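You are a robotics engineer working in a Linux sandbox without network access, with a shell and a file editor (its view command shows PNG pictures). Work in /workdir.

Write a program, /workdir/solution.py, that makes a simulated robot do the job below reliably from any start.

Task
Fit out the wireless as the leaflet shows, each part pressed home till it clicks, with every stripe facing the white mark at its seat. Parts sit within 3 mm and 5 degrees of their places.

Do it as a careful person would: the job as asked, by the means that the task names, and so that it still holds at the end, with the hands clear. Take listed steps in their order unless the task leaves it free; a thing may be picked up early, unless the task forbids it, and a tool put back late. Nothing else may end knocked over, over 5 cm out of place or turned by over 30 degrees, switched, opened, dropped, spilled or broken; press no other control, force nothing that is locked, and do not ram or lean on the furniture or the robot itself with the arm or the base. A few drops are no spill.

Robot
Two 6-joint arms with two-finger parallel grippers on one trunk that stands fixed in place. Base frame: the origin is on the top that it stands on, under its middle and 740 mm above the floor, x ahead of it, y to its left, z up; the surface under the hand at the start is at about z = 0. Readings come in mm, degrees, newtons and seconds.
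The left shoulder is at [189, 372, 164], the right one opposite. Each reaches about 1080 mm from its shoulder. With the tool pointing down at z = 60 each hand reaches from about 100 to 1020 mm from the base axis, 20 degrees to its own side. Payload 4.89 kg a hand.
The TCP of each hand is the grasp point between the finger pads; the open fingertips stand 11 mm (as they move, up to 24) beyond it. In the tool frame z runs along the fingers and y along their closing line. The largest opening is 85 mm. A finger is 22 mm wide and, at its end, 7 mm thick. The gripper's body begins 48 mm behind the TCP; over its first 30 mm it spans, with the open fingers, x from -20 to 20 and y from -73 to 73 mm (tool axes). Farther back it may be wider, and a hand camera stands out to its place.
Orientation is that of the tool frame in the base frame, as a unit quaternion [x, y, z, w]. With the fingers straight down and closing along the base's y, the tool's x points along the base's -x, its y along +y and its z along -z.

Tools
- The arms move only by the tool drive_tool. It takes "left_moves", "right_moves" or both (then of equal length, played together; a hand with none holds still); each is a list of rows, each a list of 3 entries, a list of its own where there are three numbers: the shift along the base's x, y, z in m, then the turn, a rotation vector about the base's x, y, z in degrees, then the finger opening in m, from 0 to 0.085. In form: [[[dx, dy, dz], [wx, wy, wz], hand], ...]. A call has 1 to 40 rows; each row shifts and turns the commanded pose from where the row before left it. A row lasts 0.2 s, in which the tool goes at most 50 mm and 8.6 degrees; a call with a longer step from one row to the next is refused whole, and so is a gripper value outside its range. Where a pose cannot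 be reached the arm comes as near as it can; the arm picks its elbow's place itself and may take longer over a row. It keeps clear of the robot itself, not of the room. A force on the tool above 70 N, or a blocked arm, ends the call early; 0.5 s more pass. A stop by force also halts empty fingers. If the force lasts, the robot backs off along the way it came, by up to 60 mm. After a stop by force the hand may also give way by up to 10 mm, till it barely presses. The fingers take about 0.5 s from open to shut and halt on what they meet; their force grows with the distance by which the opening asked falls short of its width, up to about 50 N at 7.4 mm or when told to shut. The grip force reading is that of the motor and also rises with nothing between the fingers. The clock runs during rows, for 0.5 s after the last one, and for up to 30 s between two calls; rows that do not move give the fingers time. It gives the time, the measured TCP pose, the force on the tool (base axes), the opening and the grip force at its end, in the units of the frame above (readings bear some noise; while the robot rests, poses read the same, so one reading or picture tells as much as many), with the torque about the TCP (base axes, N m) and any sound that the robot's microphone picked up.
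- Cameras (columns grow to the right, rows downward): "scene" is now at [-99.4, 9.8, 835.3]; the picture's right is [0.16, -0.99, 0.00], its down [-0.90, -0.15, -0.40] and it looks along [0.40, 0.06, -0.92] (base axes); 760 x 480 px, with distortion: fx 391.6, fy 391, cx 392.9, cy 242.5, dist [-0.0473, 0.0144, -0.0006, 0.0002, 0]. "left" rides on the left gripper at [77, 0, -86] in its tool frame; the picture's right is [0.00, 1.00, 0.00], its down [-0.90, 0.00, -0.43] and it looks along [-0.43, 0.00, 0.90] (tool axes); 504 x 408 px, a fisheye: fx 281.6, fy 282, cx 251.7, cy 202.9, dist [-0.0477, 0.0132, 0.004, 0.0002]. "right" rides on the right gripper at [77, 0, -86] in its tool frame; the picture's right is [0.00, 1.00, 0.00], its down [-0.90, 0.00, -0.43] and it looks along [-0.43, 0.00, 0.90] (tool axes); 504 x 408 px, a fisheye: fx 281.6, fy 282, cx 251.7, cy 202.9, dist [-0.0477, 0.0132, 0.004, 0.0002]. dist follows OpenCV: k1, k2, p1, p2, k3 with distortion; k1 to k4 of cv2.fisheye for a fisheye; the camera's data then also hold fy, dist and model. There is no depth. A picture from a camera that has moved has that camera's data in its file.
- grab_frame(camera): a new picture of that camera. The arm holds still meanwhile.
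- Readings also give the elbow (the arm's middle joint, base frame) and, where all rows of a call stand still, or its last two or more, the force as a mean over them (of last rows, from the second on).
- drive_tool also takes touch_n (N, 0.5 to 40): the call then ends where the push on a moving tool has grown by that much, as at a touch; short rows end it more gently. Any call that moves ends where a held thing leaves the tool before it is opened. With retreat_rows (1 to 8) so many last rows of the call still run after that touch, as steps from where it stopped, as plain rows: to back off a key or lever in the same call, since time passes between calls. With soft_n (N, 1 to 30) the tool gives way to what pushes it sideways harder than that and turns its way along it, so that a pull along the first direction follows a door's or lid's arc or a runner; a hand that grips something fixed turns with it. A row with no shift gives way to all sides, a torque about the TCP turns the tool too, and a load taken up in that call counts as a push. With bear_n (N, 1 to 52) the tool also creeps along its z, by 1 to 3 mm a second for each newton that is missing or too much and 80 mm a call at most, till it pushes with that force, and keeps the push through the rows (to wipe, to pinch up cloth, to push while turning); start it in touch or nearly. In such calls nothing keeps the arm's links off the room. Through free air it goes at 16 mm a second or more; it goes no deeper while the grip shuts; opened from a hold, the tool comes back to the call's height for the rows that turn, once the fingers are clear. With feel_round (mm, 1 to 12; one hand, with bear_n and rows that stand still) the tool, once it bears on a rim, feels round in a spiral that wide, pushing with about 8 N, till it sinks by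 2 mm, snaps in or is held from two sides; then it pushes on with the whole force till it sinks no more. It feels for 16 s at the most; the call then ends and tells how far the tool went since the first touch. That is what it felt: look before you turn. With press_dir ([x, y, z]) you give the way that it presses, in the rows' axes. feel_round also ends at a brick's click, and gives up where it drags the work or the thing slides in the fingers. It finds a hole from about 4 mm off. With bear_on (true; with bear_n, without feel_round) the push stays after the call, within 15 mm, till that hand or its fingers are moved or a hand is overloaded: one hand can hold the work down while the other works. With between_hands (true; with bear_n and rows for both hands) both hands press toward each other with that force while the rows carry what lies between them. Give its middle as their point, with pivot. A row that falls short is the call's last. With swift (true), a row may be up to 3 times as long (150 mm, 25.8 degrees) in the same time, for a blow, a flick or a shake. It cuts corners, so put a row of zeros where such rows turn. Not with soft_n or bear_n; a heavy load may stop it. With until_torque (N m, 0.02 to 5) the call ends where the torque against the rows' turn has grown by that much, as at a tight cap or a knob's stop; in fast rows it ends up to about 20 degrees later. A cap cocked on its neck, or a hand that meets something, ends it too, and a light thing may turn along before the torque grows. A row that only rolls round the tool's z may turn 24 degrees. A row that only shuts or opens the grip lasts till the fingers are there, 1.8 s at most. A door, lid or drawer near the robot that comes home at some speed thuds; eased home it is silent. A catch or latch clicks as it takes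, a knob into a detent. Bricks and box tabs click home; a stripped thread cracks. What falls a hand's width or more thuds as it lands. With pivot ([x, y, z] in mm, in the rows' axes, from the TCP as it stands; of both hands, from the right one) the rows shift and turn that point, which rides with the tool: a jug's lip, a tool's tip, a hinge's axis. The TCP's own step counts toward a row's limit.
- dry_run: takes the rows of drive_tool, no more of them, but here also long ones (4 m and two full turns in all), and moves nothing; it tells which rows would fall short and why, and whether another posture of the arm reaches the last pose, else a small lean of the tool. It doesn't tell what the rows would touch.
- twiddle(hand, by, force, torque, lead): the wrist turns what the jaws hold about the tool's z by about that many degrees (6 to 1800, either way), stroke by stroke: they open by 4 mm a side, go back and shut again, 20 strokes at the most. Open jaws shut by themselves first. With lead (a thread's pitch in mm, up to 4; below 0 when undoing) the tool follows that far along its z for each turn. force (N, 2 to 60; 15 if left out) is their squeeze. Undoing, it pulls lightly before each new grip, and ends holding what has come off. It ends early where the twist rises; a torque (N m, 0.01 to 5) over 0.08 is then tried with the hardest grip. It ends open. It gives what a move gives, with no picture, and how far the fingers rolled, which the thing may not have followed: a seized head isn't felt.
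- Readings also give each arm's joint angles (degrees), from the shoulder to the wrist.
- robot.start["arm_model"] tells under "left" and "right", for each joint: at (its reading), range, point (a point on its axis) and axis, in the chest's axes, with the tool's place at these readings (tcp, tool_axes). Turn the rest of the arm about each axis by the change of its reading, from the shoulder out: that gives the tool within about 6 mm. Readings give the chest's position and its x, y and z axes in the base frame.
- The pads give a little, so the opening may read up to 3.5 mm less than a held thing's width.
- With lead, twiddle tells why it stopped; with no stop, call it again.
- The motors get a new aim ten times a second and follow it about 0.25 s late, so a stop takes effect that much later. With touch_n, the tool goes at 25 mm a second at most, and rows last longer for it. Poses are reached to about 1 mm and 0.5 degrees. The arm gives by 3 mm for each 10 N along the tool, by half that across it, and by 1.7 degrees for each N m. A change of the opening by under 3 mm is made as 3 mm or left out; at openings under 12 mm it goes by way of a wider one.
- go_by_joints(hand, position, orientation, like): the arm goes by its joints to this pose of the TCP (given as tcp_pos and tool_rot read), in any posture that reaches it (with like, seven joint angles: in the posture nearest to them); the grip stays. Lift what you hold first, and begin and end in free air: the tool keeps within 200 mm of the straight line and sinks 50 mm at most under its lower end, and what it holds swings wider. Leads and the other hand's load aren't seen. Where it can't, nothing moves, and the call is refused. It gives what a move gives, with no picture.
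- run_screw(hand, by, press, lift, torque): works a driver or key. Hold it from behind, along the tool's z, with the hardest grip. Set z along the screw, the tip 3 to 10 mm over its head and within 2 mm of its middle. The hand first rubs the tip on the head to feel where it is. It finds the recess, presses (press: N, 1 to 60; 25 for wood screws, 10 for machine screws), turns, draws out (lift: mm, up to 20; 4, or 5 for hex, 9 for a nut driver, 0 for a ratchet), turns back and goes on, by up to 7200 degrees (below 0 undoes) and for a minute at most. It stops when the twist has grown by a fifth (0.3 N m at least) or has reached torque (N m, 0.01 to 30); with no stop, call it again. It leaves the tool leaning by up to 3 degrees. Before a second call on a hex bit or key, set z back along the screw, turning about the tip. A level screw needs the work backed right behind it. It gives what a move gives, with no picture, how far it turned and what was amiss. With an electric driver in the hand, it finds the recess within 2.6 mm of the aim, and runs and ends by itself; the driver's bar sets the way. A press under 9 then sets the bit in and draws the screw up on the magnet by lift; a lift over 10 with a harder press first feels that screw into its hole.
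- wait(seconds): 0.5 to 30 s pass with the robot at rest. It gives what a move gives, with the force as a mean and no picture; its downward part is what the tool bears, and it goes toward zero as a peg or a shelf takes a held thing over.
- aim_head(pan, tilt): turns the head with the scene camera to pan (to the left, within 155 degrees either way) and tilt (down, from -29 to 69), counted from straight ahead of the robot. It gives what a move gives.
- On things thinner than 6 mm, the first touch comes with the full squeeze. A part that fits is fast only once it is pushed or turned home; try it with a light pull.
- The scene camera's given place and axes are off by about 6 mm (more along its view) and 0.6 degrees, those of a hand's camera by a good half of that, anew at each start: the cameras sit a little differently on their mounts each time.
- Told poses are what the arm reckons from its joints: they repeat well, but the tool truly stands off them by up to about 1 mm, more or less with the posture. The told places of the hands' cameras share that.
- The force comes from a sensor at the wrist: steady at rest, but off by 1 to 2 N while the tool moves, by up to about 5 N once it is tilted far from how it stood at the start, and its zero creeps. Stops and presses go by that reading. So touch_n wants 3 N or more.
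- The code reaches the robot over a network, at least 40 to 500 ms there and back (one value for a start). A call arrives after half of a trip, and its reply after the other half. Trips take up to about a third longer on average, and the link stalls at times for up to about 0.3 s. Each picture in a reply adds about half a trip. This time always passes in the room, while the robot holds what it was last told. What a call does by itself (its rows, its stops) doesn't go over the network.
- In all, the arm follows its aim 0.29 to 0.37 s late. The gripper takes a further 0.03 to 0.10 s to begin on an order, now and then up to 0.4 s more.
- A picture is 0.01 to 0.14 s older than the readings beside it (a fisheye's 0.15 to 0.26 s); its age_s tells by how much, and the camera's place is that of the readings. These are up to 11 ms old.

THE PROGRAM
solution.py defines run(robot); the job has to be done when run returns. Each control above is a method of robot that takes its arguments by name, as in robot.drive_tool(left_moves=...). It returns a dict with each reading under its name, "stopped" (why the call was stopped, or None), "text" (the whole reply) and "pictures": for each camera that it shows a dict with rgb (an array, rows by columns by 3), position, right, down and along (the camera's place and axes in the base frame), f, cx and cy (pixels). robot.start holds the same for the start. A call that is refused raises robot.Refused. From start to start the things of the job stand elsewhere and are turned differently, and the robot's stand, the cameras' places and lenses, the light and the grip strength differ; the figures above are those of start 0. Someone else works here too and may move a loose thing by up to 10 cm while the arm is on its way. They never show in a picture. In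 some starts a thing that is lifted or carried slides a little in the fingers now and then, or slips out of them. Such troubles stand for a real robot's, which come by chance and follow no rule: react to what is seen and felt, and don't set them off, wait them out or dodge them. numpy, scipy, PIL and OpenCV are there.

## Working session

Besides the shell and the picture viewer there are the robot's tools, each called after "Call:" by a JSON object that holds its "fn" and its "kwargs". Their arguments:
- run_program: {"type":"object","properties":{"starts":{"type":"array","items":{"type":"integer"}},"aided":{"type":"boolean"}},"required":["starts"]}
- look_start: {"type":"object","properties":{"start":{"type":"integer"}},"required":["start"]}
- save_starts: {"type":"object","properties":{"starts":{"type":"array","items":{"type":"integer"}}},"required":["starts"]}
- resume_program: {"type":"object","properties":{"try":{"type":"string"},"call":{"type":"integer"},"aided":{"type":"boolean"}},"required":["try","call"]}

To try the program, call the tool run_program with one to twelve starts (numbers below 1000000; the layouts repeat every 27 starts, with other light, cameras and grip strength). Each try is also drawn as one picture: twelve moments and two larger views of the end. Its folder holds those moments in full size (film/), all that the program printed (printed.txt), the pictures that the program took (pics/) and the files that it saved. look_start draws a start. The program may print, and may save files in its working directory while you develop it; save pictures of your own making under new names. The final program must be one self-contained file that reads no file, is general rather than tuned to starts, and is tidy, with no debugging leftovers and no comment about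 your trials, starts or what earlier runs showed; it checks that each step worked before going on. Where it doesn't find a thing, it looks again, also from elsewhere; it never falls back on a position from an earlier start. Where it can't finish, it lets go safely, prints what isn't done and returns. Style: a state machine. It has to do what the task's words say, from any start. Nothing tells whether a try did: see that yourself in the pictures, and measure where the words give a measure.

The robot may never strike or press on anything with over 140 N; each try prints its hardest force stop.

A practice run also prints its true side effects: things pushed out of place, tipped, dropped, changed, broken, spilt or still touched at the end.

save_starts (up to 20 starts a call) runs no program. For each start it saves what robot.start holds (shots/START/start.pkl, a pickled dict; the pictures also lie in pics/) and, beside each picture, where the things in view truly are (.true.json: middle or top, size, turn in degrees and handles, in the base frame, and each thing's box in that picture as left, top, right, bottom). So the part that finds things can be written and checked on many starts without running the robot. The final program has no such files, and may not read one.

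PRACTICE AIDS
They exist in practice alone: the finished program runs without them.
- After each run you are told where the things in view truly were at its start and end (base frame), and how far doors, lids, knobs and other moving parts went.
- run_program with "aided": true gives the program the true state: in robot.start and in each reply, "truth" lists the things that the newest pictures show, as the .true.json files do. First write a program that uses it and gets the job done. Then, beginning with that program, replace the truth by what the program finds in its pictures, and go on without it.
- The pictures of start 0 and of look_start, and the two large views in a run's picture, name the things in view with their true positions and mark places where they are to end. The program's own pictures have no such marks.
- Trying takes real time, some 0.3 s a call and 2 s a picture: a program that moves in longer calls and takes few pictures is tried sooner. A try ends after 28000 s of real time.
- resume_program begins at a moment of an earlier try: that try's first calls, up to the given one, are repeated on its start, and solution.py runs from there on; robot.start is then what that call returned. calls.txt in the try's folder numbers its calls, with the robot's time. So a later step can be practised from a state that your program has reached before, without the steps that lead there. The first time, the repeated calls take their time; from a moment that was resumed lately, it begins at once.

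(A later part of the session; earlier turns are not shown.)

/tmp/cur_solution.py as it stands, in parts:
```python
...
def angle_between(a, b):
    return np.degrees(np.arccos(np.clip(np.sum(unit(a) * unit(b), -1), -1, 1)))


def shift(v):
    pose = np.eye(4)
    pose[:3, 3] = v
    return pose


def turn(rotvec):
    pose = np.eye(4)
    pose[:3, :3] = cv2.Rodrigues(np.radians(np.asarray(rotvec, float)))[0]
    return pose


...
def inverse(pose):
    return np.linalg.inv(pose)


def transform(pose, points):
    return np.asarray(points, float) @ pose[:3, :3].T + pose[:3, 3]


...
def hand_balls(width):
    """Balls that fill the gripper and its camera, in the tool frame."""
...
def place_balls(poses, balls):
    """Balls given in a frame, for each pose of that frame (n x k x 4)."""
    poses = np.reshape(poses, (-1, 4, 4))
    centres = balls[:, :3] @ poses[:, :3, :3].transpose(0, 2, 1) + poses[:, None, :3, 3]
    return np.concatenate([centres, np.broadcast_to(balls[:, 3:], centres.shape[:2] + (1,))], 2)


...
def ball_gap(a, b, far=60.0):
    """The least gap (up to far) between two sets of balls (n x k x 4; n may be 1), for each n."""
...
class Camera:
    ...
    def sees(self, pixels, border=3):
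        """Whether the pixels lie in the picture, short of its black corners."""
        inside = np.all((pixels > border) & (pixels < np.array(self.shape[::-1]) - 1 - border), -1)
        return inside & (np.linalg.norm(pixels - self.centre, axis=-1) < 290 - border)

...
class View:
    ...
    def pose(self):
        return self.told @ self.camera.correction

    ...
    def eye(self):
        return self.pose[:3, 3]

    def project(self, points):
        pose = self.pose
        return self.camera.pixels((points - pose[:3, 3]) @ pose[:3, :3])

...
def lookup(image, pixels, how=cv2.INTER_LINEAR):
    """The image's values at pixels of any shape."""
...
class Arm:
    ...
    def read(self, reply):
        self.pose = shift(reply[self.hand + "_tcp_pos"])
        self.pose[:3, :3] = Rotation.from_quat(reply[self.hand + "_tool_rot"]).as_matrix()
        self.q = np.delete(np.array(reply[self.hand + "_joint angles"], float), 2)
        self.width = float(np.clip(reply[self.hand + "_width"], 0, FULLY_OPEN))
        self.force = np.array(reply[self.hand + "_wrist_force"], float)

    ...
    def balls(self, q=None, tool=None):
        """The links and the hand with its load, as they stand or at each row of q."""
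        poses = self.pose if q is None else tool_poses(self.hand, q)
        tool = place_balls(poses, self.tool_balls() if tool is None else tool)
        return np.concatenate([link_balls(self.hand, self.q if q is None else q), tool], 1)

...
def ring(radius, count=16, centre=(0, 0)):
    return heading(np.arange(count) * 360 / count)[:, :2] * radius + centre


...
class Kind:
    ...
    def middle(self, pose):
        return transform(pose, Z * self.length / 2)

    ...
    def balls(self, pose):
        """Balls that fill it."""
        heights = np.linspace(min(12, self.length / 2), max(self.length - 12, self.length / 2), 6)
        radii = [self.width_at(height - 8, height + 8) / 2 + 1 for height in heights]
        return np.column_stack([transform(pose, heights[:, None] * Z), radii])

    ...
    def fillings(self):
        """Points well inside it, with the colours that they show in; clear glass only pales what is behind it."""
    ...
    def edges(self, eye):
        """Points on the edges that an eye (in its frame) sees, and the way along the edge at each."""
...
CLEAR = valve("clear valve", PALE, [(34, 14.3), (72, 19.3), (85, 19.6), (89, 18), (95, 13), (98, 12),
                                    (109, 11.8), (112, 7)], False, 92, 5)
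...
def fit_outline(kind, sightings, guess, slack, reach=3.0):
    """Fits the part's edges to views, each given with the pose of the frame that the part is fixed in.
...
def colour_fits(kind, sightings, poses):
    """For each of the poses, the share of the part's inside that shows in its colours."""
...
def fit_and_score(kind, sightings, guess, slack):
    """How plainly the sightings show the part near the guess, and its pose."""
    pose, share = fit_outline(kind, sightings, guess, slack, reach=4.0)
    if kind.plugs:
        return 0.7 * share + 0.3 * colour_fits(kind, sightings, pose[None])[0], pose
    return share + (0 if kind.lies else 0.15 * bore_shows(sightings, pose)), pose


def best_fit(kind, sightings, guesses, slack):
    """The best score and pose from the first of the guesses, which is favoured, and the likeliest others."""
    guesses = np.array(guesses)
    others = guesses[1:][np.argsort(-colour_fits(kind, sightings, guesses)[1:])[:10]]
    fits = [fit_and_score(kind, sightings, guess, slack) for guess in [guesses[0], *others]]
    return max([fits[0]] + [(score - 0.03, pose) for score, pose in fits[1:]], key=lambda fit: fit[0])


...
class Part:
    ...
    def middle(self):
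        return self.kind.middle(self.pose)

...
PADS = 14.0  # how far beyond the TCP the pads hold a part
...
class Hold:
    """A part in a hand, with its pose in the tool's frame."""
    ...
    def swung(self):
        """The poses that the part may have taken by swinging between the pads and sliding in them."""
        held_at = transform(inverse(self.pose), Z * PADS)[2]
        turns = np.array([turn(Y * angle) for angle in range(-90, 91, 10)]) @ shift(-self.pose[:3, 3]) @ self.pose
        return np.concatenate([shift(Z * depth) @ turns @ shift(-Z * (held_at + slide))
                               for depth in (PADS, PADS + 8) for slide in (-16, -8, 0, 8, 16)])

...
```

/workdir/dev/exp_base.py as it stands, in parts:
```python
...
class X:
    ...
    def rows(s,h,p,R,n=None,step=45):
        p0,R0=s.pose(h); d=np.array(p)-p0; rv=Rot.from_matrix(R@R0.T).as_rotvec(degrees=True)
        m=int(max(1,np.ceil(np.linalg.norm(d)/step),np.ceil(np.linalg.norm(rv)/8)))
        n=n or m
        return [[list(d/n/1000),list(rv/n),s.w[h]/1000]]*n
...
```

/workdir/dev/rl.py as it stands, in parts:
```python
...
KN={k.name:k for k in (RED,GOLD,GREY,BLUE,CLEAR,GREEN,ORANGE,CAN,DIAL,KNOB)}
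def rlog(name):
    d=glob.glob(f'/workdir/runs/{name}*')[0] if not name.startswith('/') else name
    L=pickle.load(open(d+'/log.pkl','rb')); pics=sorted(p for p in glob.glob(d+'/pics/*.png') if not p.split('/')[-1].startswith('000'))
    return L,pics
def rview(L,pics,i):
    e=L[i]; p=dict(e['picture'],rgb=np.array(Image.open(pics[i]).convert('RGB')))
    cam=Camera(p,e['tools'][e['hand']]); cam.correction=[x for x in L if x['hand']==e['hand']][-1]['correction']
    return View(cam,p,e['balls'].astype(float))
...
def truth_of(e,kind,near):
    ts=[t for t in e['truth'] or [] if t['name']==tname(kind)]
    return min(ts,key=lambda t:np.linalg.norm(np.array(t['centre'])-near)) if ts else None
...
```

```bash
cd /workdir && cat > dev/findset.py <<'E'
"""findset.py : all find_in_hand triples; library use: cases()"""
exec(open('/workdir/dev/rl.py').read())
class A: pass
def cases(pats=('02[3-9]','03')):
  for d in sorted(sum([glob.glob(f'/workdir/runs/{a}*') for a in pats],[])):
    try: L,pics=rlog(d)
    except Exception: continue
    i=0
    while i+2<len(L):
        if not all(L[j]['state']=='find_in_hand' for j in range(i,i+3)): i+=1; continue
        idx=range(i,i+3); e=L[i]; i+=3; hand=e['hold'][0]; k=KN[e['step']]
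        a=A(); a.pose=e['tools'][hand]; h=Hold(a,k,e['hold'][2],30,False)
        S=[(rview(L,pics,j),L[j]['tools'][hand]) for j in idx]
        T=[(tool,truth_of(L[j],k,tool[:3,3])) for j,(v,tool) in zip(idx,S)]; T=[(a,t) for a,t in T if t]
        def err(p): return np.mean([np.linalg.norm(k.middle(a@p)-t['centre'])+.5*abs(angle_between((a@p)[:3,2],Z)-t['tilt']) for a,t in T]) if T else -1
        yield d[14:],idx[0],h,S,err
if __name__=='__main__':
  for name,i,h,S,err in cases():
    k=h.kind; g=h.swung(); sc,p=best_fit(k,S,[h.pose,*g],(4,4,6,6,6)); s0,p0=fit_and_score(k,S,h.pose,(4,4,6,6,6))
    print(name,i,k.name[:6],f'best {sc:.2f} err {err(p):.1f} swing {angle_between(p[:3,2],h.pose[:3,2]):.0f} | own {s0:.2f} err {err(p0):.1f}','<<<<' if err(p)>6 else '',flush=True)
E
time python3 dev/findset.py 2>&1 | tee /tmp/t/fs0.txt | cut -c1-110
```

```text
023_start45 77 green  best 0.81 err 1.9 swing 5 | own 0.81 err 1.9 
023_start46 42 grey v best 0.86 err 0.8 swing 60 | own 0.31 err 74.9 
023_start46 49 grey v best 0.92 err 1.3 swing 100 | own 0.42 err 66.6 
023_start48 66 clear  best 0.61 err 1.2 swing 1 | own 0.61 err 1.2 
023_start49 66 clear  best 0.66 err 0.9 swing 3 | own 0.66 err 0.9 
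023_start50 52 blue v best 0.73 err 1.8 swing 59 | own 0.32 err 62.7 
023_start50 57 blue v best 0.90 err 1.2 swing 60 | own 0.14 err 64.0 
023_start50 133 can best 0.70 err 0.9 swing 1 | own 0.70 err 0.9 
023_start51 70 clear  best 0.68 err 3.2 swing 4 | own 0.68 err 3.2 
023_start52 67 clear  best 0.55 err 2.2 swing 4 | own 0.55 err 2.2 
023_start52 76 clear  best 0.67 err 4.2 swing 9 | own 0.67 err 4.2 
023_start52 103 orange best 0.82 err 1.7 swing 1 | own 0.82 err 1.7 
025_start53 81 can best 0.94 err 0.9 swing 52 | own 0.19 err 59.4 
026_start59 104 orange best 0.69 err 2.6 swing 3 | own 0.68 err 2.1 
026_start60 20 red va best 0.86 err 1.2 swing 20 | own 0.44 err 9.9 
026_start61 56 grey v best 0.83 err 1.3 swing 47 | own 0.32 err 55.0 
026_start61 85 clear  best 0.78 err 2.2 swing 2 | own 0.78 err 2.2 
026_start62 66 clear  best 0.58 err 2.0 swing 4 | own 0.58 err 2.0 
026_start63 53 blue v best 0.90 err 1.5 swing 73 | own 0.35 err 59.8 
026_start63 71 clear  best 0.63 err 63.7 swing 81 | own 0.56 err 6.0 <<<<
026_start63 110 can best 0.74 err 1.6 swing 2 | own 0.74 err 1.6 
026_start64 66 clear  best 0.65 err 2.3 swing 1 | own 0.65 err 2.3 
026_start66 73 clear  best 0.66 err 1.6 swing 2 | own 0.66 err 1.6 
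027_start69 65 clear  best 0.84 err 0.7 swing 0 | own 0.84 err 0.7 
028_start73 89 orange best 0.74 err 7.8 swing 8 | own 0.73 err 6.9 <<<<
028_start77 110 can best 0.70 err 1.9 swing 2 | own 0.70 err 1.9 
029_start86 89 orange best 0.73 err 3.2 swing 5 | own 0.71 err 2.5 
029_start89 65 clear  best 0.63 err 1.9 swing 1 | own 0.63 err 1.9 
030_start91 112 can best 0.60 err 1.2 swing 2 | own 0.60 err 1.2 
030_start92 170 green  best 0.77 err 1.4 swing 20 | own 0.37 err 21.9 
031_start92 21 red va best 0.89 err 1.2 swing 60 | own 0.39 err 50.2 
031_start92 119 can best 0.77 err 28.0 swing 1 | own 0.77 err 28.0 <<<<
032_start107 30 gold v best 0.80 err 2.9 swing 75 | own 0.38 err 73.7 
032_start107 76 clear  best 0.86 err 1.9 swing 1 | own 0.86 err 1.9 
033_start114 100 can best 0.66 err 1.8 swing 1 | own 0.66 err 1.8 
033_start116 19 red va best 0.79 err 1.1 swing 75 | own 0.34 err 60.5 
033_start116 24 red va best 0.80 err 1.2 swing 63 | own 0.38 err 43.2 
033_start117 67 clear  best 0.63 err 1.1 swing 0 | own 0.63 err 1.1 
033_start117 105 can best 0.74 err 1.7 swing 1 | own 0.74 err 1.7 
033_start118 65 clear  best 0.58 err 61.0 swing 95 | own 0.56 err 1.4 <<<<
033_start120 68 clear  best 0.56 err 0.7 swing 2 | own 0.56 err 0.7 
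real	0m42.534s
user	0m41.358s
sys	0m1.189s
```

```bash
cd /workdir && cat > /tmp/t/cl1.py <<'E'
__name__='x'
exec(open('/workdir/dev/findset.py').read())
def inside(rad,low,high,n=4): return np.concatenate([np.insert(ring(rad,5),[2,2],[z,0],1) for z in np.linspace(low,high,n)])
base=CLEAR.fillings[0]
print(CLEAR.fillings[0][1],len(CLEAR.fillings))
out=[]
for d in sorted(glob.glob('/workdir/runs/02[6-9]*')+glob.glob('/workdir/runs/03*')):
    L,pics=rlog(d)
    for i,e in enumerate(L):
        if e['step']!='clear valve' or not e['hold'] or e['state'] not in('grasp','pass_to_top','pass_back','measure'): continue
        two=e['state'].startswith('pass')
        if two and e['hand']!=e['hold'][0]: continue
        idx=[i,i+1] if two else [i]; tool=e['tools'][e['hold'][0]]; S=[(rview(L,pics,j),tool) for j in idx]
        a=A(); a.pose=tool; h=Hold(a,CLEAR,e['hold'][2],30,False)
        p,share=fit_outline(CLEAR,S,h.pose,(3,3,4,4,4),reach=4.)
        t=truth_of(e,CLEAR,tool[:3,3]); err=np.linalg.norm(CLEAR.middle(tool@p)-t['centre']) if t else -1
        def cols(p):
            r=[]
            for f in (base,(inside(2,54,78),'black grey'),(inside(2,54,78),'black grey brown'),(inside(2,54,78),'black')):
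                CLEAR.__dict__['fillings']=[f]; r.append(colour_fits(CLEAR,S,p[None])[0])
            return r
        wrong=[]
        for ang in (-60,-30,30,60):
            g=shift(Z*PADS)@turn(Y*ang)@shift(-Z*PADS)@h.pose; q,s=fit_outline(CLEAR,S,g,(3,3,4,4,4),reach=4.); wrong.append([s,*cols(q)])
        out.append((d[14:],i,e['state'],err,[share,*cols(p)],wrong))
pickle.dump(out,open('/tmp/t/cl1.pkl','wb'))
for st in('grasp','pass_to_top','pass_back','measure'):
    R=np.array([o[4] for o in out if o[2]==st and o[3]<5]); W=np.concatenate([o[5] for o in out if o[2]==st])
    print(st,len(R),'\n right',np.percentile(R,[0,10,50],axis=0).T.tolist().__repr__()[:0]); print(np.percentile(R,[0,10,50,90],axis=0).T); print(' wrong'); print(np.percentile(W,[10,50,90,100],axis=0).T)
E
time python3 /tmp/t/cl1.py
```

```text
black grey 1
grasp 65 
 right 
[[0.42 0.48 0.6  0.72]
 [0.5  0.72 0.85 0.96]
 [0.04 0.12 0.39 0.71]
 [0.04 0.12 0.39 0.71]
 [0.   0.   0.01 0.13]]
 wrong
[[0.25 0.4  0.58 0.81]
 [0.65 0.85 0.96 0.99]
 [0.06 0.46 0.98 1.  ]
 [0.06 0.46 0.99 1.  ]
 [0.   0.05 0.95 1.  ]]
pass_to_top 73 
 right 
[[0.47 0.51 0.59 0.68]
 [0.38 0.45 0.59 0.74]
 [0.04 0.14 0.35 0.59]
 [0.04 0.14 0.35 0.59]
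 [0.   0.01 0.03 0.2 ]]
 wrong
[[0.27 0.35 0.44 0.52]
 [0.46 0.62 0.78 0.92]
 [0.1  0.32 0.54 0.69]
 [0.19 0.4  0.6  0.88]
 [0.04 0.22 0.45 0.64]]
pass_back 4 
 right 
[[0.56 0.57 0.63 0.71]
 [0.31 0.31 0.35 0.47]
 [0.08 0.09 0.16 0.26]
 [0.08 0.09 0.16 0.26]
 [0.   0.01 0.06 0.15]]
 wrong
[[0.24 0.33 0.43 0.45]
 [0.07 0.26 0.4  0.46]
 [0.07 0.13 0.26 0.29]
 [0.09 0.15 0.28 0.3 ]
 [0.01 0.08 0.16 0.19]]
measure 262 
 right 
[[0.25 0.64 0.76 0.87]
 [0.41 0.66 0.93 0.99]
 [0.08 0.55 0.78 0.96]
 [0.08 0.55 0.78 0.96]
 [0.   0.   0.01 0.44]]
 wrong
[[0.17 0.29 0.44 0.71]
 [0.   0.15 0.64 1.  ]
 [0.08 0.52 0.87 0.98]
 [0.09 0.53 0.87 0.98]
 [0.   0.01 0.25 0.95]]
real	3m15.685s
user	2m32.482s
sys	0m42.563s
```

```bash
cd /workdir && cat > /tmp/t/cl2.py <<'E'
__name__='x'
exec(open('/workdir/dev/findset.py').read())
out=[]
def visible(k,S,p):
    r=[]
    for v,tool in S:
        W=tool@p; pts=transform(W,k.edges(transform(inverse(W),v.eye))[0]); px=v.project(pts)
        r.append(v.camera.sees(px,6)&(lookup(v.blocked,px,cv2.INTER_NEAREST)>np.linalg.norm(pts-v.eye,axis=1)+20))
    return np.concatenate(r).mean()
palm=hand_balls(30)[None,-12:]
for name,i,h,S,err in cases():
    k=h.kind
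    if k is not CLEAR: continue
    own=h.pose; rows=[]
    g=h.swung(); gap=ball_gap(place_balls(g,k.balls(np.eye(4))),palm); cf=colour_fits(k,S,g)
    for j in [-1]+list(np.argsort(-cf)[:45]):
        G=own if j<0 else g[j]; p,share=fit_outline(k,S,G,(4,4,6,6,6),reach=4.); c=colour_fits(k,S,p[None])[0]
        rows.append((j,.7*share+.3*c,share,c,visible(k,S,p),ball_gap(k.balls(p)[None],palm)[0],angle_between(p[:3,2],own[:3,2]),err(p),cf[j] if j>=0 else 0,gap[j]))
    R=np.array(rows); out.append((name,i,R)); bad=R[R[:,7]>8]; b=bad[np.argsort(-bad[:,1])[:3]]
    print(name,i,'own',R[0,1:8],'rank of right',[n for n,r in enumerate(R[1:]) if r[7]<6][:3]); print(b[:,1:8])
pickle.dump(out,open('/tmp/t/cl2.pkl','wb'))
E
time python3 /tmp/t/cl2.py
```

```text
023_start48 66 own [ 0.61  0.58  0.68  0.67 46.18  1.41  1.22] rank of right [3, 7, 13]
[[  0.66   0.67   0.66   0.25 -26.63  89.41  64.6 ]
 [  0.52   0.52   0.51   0.35   1.66  62.66  51.74]
 [  0.5    0.45   0.62   0.5   26.33  33.26  34.43]]
023_start49 66 own [ 0.66  0.65  0.7   0.69 46.47  2.85  0.93] rank of right [24, 29, 43]
[[  0.54   0.46   0.74   0.29 -12.21  68.23  60.4 ]
 [  0.54   0.45   0.74   0.66  41.94  13.14  14.69]
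 [  0.54   0.42   0.79   0.21 -33.47  87.82  73.63]]
023_start51 70 own [ 0.68  0.67  0.68  0.64 45.79  4.24  3.18] rank of right [14, 16, 36]
[[ 0.52  0.44  0.69  0.4  15.34 43.45 44.53]
 [ 0.51  0.42  0.71  0.39 14.81 43.62 44.88]
 [ 0.49  0.42  0.65  0.46 25.42 33.96 35.5 ]]
023_start52 67 own [ 0.55  0.48  0.71  0.66 46.45  4.2   2.23] rank of right [29, 36, 37]
[[  0.6    0.53   0.77   0.29  -4.54  64.08  58.09]
 [  0.57   0.48   0.79   0.28  -4.63  64.39  57.89]
 [  0.56   0.47   0.77   0.3  -17.03  76.34  66.63]]
023_start52 76 own [ 0.67  0.69  0.65  0.59 42.32  8.68  4.22] rank of right [44]
[[  0.61   0.52   0.81   0.17 -31.88  75.94  68.21]
 [  0.59   0.55   0.69   0.21 -29.72  65.42  59.77]
 [  0.59   0.6    0.57   0.19 -29.07  72.44  58.36]]
026_start61 85 own [ 0.78  0.74  0.87  0.69 44.98  1.99  2.25] rank of right [17, 18]
[[  0.82   0.8    0.87   0.2  -24.52  87.2   67.23]
 [  0.8    0.77   0.86   0.2  -24.59  87.21  67.24]
 [  0.76   0.67   0.96   0.18 -35.19  91.6   71.38]]
026_start62 66 own [ 0.58  0.54  0.68  0.67 45.63  4.38  1.97] rank of right [13, 20]
[[ 0.53  0.46  0.68  0.57 39.64 14.72 16.4 ]
 [ 0.53  0.46  0.68  0.57 39.87 14.66 16.16]
 [ 0.51  0.45  0.64  0.47 27.41 29.42 32.69]]
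026_start63 71 own [ 0.56  0.47  0.77  0.64 44.62  3.02  5.96] rank of right [34]
[[  0.67   0.62   0.79   0.23 -24.53  81.3   63.75]
 [  0.66   0.61   0.79   0.22 -24.5   81.37  63.69]
 [  0.66   0.61   0.79   0.22 -24.6   81.45  63.74]]
026_start64 66 own [ 0.65  0.55  0.88  0.75 46.23  0.95  2.26] rank of right [1, 23]
[[  0.77   0.69   0.95   0.24 -16.53  71.72  65.08]
 [  0.75   0.66   0.96   0.26 -16.27  71.75  64.86]
 [  0.68   0.58   0.91   0.17 -23.97  79.08  68.02]]
026_start66 73 own [ 0.66  0.61  0.77  0.53 46.11  1.94  1.57] rank of right [31]
[[  0.67   0.63   0.74   0.17 -25.74  97.97  71.95]
 [  0.64   0.6    0.74   0.17 -25.52  98.17  72.06]
 [  0.61   0.54   0.79   0.16 -22.12  82.76  61.57]]
027_start69 65 own [ 0.84  0.79  0.96  0.68 46.7   0.1   0.69] rank of right [0, 1, 11]
[[  0.81   0.75   0.96   0.7   45.94   4.05   8.09]
 [  0.67   0.56   0.94   0.21 -27.95  86.64  68.92]
 [  0.67   0.57   0.89   0.29 -21.82  74.32  66.89]]
029_start89 65 own [ 0.63  0.56  0.79  0.74 45.52  1.11  1.9 ] rank of right [32, 35]
[[  0.77   0.69   0.93   0.21 -27.28  85.03  67.59]
 [  0.73   0.65   0.92   0.2  -27.12  84.46  67.48]
 [  0.69   0.57   0.95   0.31 -18.47  77.27  61.69]]
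032_start107 76 own [ 0.86  0.85  0.87  0.76 22.82  1.44  1.86] rank of right [0, 1, 2]
[[ 0.57  0.53  0.68  0.79 24.7  15.22  9.08]
 [ 0.47  0.45  0.52  0.81 25.09 18.98 12.21]
 [ 0.47  0.45  0.52  0.81 25.06 19.31 12.32]]
033_start117 67 own [ 0.63  0.68  0.51  0.68 47.37  0.43  1.05] rank of right [19]
[[  0.56   0.47   0.79   0.35 -17.25  74.11  65.26]
 [  0.54   0.54   0.53   0.23 -26.68  88.59  66.59]
 [  0.52   0.51   0.54   0.23 -26.62  88.63  66.62]]
033_start118 65 own [ 0.56  0.47  0.79  0.6  45.41  1.7   1.44] rank of right [25, 33]
[[  0.63   0.54   0.83   0.54  40.65  16.13  16.01]
 [  0.62   0.47   0.94   0.18 -27.48  89.62  58.63]
 [  0.61   0.47   0.94   0.19 -27.72  89.74  58.94]]
033_start120 68 own [ 0.56  0.51  0.67  0.7  46.54  1.94  0.72] rank of right [25, 32, 36]
[[  0.61   0.61   0.59   0.19 -29.21  95.54  71.28]
 [  0.61   0.61   0.59   0.19 -29.22  95.56  71.28]
 [  0.53   0.41   0.82   0.46  25.15  33.71  36.06]]
real	1m27.628s
user	0m55.515s
sys	0m1.399s
```

```bash
cd /workdir && ls && wc -l src/* && cat src/l_hands.py
```

```text
build.py
dev
mont.py
pics
runs
shots
solution.py
src
start0
v
   113 src/a_base.py
   198 src/c_arm.py
   130 src/d_camera.py
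   377 src/e_motion.py
   114 src/f_sight.py
   100 src/g_case.py
   328 src/h_parts.py
   244 src/i_bench.py
    61 src/ia_fallen.py
   202 src/j_grips.py
   158 src/k_lookout.py
   217 src/l_hands.py
   573 src/m_job.py
  2815 total


# ---------------------------------------------------------------- holding a part

PADS = 14.0  # how far beyond the TCP the pads hold a part
SHOWN_ROLLS = np.array([-120.0, 0.0, 120.0])
SIDE_ANGLES = np.arange(-80.0, 81.0)


@dataclass
class Hold:
    """A part in a hand, with its pose in the tool's frame."""
    arm: Arm
    kind: Kind
    pose: np.ndarray
    width: float
    from_top: bool
    stripe_known: bool = False
    just_found: bool = False  # whether it has been looked at from all round since it last gave trouble

    @property
    def place(self):
        return self.arm.pose @ self.pose

    def swung(self):
        """The poses that the part may have taken by swinging between the pads and sliding in them."""
        held_at = transform(inverse(self.pose), Z * PADS)[2]
        turns = np.array([turn(Y * angle) for angle in range(-90, 91, 10)]) @ shift(-self.pose[:3, 3]) @ self.pose
        return np.concatenate([shift(Z * depth) @ turns @ shift(-Z * (held_at + slide))
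                               for depth in (PADS, PADS + 8) for slide in (-16, -8, 0, 8, 16)])

    def put(self, pose):
        self.pose, self.arm.load = pose, self.kind.balls(pose)

    def refit(self, views, slack, shifts=()):
        """Corrects the pose by views of the held part, trying it shifted too. Returns how plainly they show it."""
        guesses = [self.pose] + [self.pose @ shift(by) for by in shifts]
        score, pose = best_fit(self.kind, [(view, self.arm.pose) for view in views], guesses, slack)
        print('  refit', round(score, 2))  # DEV
        if score > FAINTLY:
            self.put(pose)
        return score


def take(body, arm, kind, grip, from_top):
    """Shuts the hand on a part. Returns the hold, or None if the fingers don't stand at its width."""
    body.set_opening(arm, 0)
    if abs(arm.width - grip.width + 1) > 4:
        return None
    pose = inverse(grip.tool)
    pose[1, 3] = 0
    arm.load = kind.balls(pose)
    return Hold(arm, kind, pose, arm.width, from_top)


def let_go(body, arm, spare):
    arm.load = NO_BALLS
    body.set_opening(arm, arm.width + spare)


def pass_on(body, hold, grips, to_top):
    """Passes the part to the other hand, which takes it with one of the grips. Returns the new hold."""
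    giver, taker, kind = hold.arm, hold.arm.other, hold.kind
    for place, grip in itertools.islice(plan_pass(giver, body.bench, hold.pose, grips, taker if to_top else giver), 5):
        try:
            body.set_opening(taker, grip.opening)
            body.travel(giver, place @ inverse(hold.pose))
            body.travel(taker, place @ grip.tool @ shift(-Z * APPROACH), rest=3, keep_other=True)
            break
        except NoWay:
            continue
    else:
        raise NoWay("the hands can't meet")
    trusted, hold.just_found = hold.just_found, False
    if hold.refit([body.look(giver), body.look(taker)], (3, 3, 4, 4, 4)) < PLAINLY and not trusted:
        raise Shifted(f"the {kind.name} is not plainly seen in the hand")
    goal = hold.place @ grip.tool
    body.glide(taker, goal @ shift(-Z * 50), rest=0)
    if body.feel(taker, goal, 7):
        body.glide(taker, goal @ shift(-Z * APPROACH))
        raise Shifted("the hands touched")
    body.settle(taker, goal)
    new = take(body, taker, kind, grip, to_top)
    if new is None:
        body.set_opening(taker, grip.opening)
        body.glide(taker, goal @ shift(-Z * APPROACH))
        raise Shifted(f"the other hand did not get the {kind.name}")
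    new.stripe_known = hold.stripe_known
    let_go(body, giver, 22)
    return new


def side_sights(bench, place):
    """Lines of sight across a pose's z to its origin, with a cost for those that have no plain wood behind it."""
    target = place[:3, 3]
    sights = np.concatenate([leaning(lean, range(0, 360, 24)) for lean in (12, 28, 44, 60)])
    across = np.abs(angle_between(sights, place[:3, 2]) - 90)
    sights, across = sights[across < 28], across[across < 28]
    behind = np.stack([target + sights * ((z - target[2]) / sights[:, 2:]) for z in (0, 50)], 1)
    clutter = solid_gap(np.insert(behind, 3, 0, 2), bench.solids()[1:] + TRUNK, 50.0)
    return sights, 12 * across + 8 * (50 - np.maximum(clutter, 0))


def present(body, arm, beyond, distances):
    """Brings a hand to where it can be rolled all round, and the other camera to look at the point so far beyond it.

    Returns the rolls at which to look, the nearest first.
    """
    bench, solids = body.bench, body.bench.solids()
    tools, costs = meeting_poses(bench, arm)
    tools = np.concatenate([[arm.pose], tools[::6] @ frame(Z * (beyond + 35), -Z)])
    q, costs, rolls = arm.reach(tools), np.append(-1000.0, costs[::6]), np.arange(-150, 151, 30)

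    def rolled(posture):
        return np.column_stack([np.tile(posture[:5], (len(rolls), 1)), rolls])

    def test(batch):
        return np.array([arm.fits(rolled(q[i]), solids, 15).all() for i in batch])

    for i in itertools.islice(in_order(costs + arm.travel_cost(q), test, 200), 6):
        hand, turns = hand_balls(arm.width), tool_poses(arm.hand, rolled(q[i]))
        outer = np.concatenate([hand[-12:], hand[:-12:5]])
        swept = np.concatenate([arm.balls(q[i:i + 1], hand)[0], *place_balls(turns, outer)])
        held = np.concatenate(place_balls(turns, arm.load))
        target = tools[i] @ shift(Z * beyond)
        sights, extras = side_sights(bench, target)
        if not len(sights):
            continue
        goals = first(4, body.viewpoints([arm.other], target[:3, 3], distances, sights, extras, swept, held))
        try:
            if goals and i > 0:
                body.travel(arm, tools[i])
            body.travel_to_any(goals, keep_other=True)
            return SHOWN_ROLLS[::-1] if arm.roll > 0 else SHOWN_ROLLS
        except NoWay:
            continue
    raise NoWay("the other camera can't get a look at the part")


def find_in_hand(body, hold):
    """Finds the pose of a part that may have swung between the pads, by views from all round."""
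    arm, kind, guesses, sightings = hold.arm, hold.kind, hold.swung(), []
    balls = kind.balls(hold.pose)
    arm.load = np.array([[0, 0, PADS, np.max(np.linalg.norm(balls[:, :3] - Z * PADS, axis=1) + balls[:, 3])]])
    try:
        for roll in present(body, arm, PADS + 20, [220, 260]):
            body.roll(arm, roll)
            sightings.append((body.look(arm.other), arm.pose))
        score, pose = best_fit(kind, sightings, [hold.pose, *guesses], (4, 4, 6, 6, 6))
        print('  found', round(score, 2), round(angle_between(pose[:3, 2], hold.pose[:3, 2])))  # DEV
        if score < FAINTLY:
            raise Trouble(f"the {kind.name} is not seen in the hand")
        hold.pose, hold.just_found = pose, True
    finally:
        arm.load = kind.balls(hold.pose) if len(arm.load) else NO_BALLS


@dataclass
class Sighting:
    """A held part as one view shows it: its pose and the eye in the tool's frame, and the shades round its base."""
    pose: np.ndarray
    eye: np.ndarray
    facing: float
    shades: np.ndarray


def sight_held(body, hold, roll):
    body.roll(hold.arm, roll)
    view, tool = body.look(hold.arm.other), hold.arm.pose
    guesses = [hold.pose @ shift(Z * along) for along in (0, -4, 4)]
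    score, pose = best_fit(hold.kind, [(view, tool)], guesses, (3, 3, 3, 3, 3))
    print('  sight', round(score, 2))  # DEV
    if score < FAINTLY:
        raise Shifted(f"the {hold.kind.name} is not where it should be in the hand")
    facing = bearing(transform(inverse(tool @ pose), view.eye))
    shades = shade_round(view, tool @ pose, facing + SIDE_ANGLES)
    return Sighting(pose, transform(inverse(tool), view.eye), facing, shades)


def agreed_pose(kind, sightings):
    """The pose that sightings from all round agree on.

    Each tells only where the axis lies across its line of sight, and all share an error of the other arm.
    """
    ends = []
    for height in (0.0, kind.hold):
        points = np.array([transform(each.pose, Z * height) for each in sightings])
        across = unit(np.cross(Z, np.array([each.eye for each in sightings]) - points))[:, :2]
        rows, seen = np.column_stack([across, np.ones(len(points))]), np.sum(across * points[:, :2], 1)
        ends.append(np.array([*np.linalg.lstsq(rows, seen, rcond=None)[0][:2], np.median(points[:, 2])]))
    return frame(ends[0], ends[1] - ends[0], sightings[0].pose[:3, 0])


def measure(body, hold):
    """Finds how a part sits in the grip on its top, and where its stripe is, while the hand rolls it round."""
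    arm, kind = hold.arm, hold.kind
    rolls = present(body, arm, kind.hold - foot_height(kind) - 12, [150, 180])
    sightings = [sight_held(body, hold, roll) for roll in rolls]
    hold.pose = agreed_pose(kind, sightings)
    if kind.striped:
        gloss = np.median([each.shades for each in sightings], 0)
        stripes = [stripe_in(each.shades - gloss) for each in sightings]
        best = int(np.argmax([contrast for _, contrast in stripes]))
        dull = 60 + np.argmin(np.convolve(gloss, np.ones(25), "same")[60:101] + 0.02 * np.abs(np.arange(-20, 21)))
        roll = np.clip(wrap(rolls[best] + stripes[best][0] - dull), -168, 168)
        sightings.append(sight_held(body, hold, roll))
        expected = stripes[best][0] - wrap(roll - rolls[best])
        begin = int(np.clip(expected - 28, 0, len(SIDE_ANGLES) - 57))
        index, contrast = stripe_in(sightings[-1].shades[begin:begin + 57])
        index += begin
        print('stripes', np.round(stripes, 2).tolist(), 'expected', round(expected, 1), 'seen', round(index, 1), round(contrast, 2))  # DEV
        if contrast < 0.3 or abs(index - expected) > 12:
            raise Trouble(f"the {kind.name}'s stripe was not made out")
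        pose = agreed_pose(kind, sightings)
        stripe = sightings[-1].pose[:3, :3] @ heading(sightings[-1].facing + SIDE_ANGLES[0] + index)
        hold.pose, hold.stripe_known = frame(pose[:3, 3], pose[:3, 2], np.cross(pose[:3, 2], stripe)), True
    arm.load = kind.balls(hold.pose)
```

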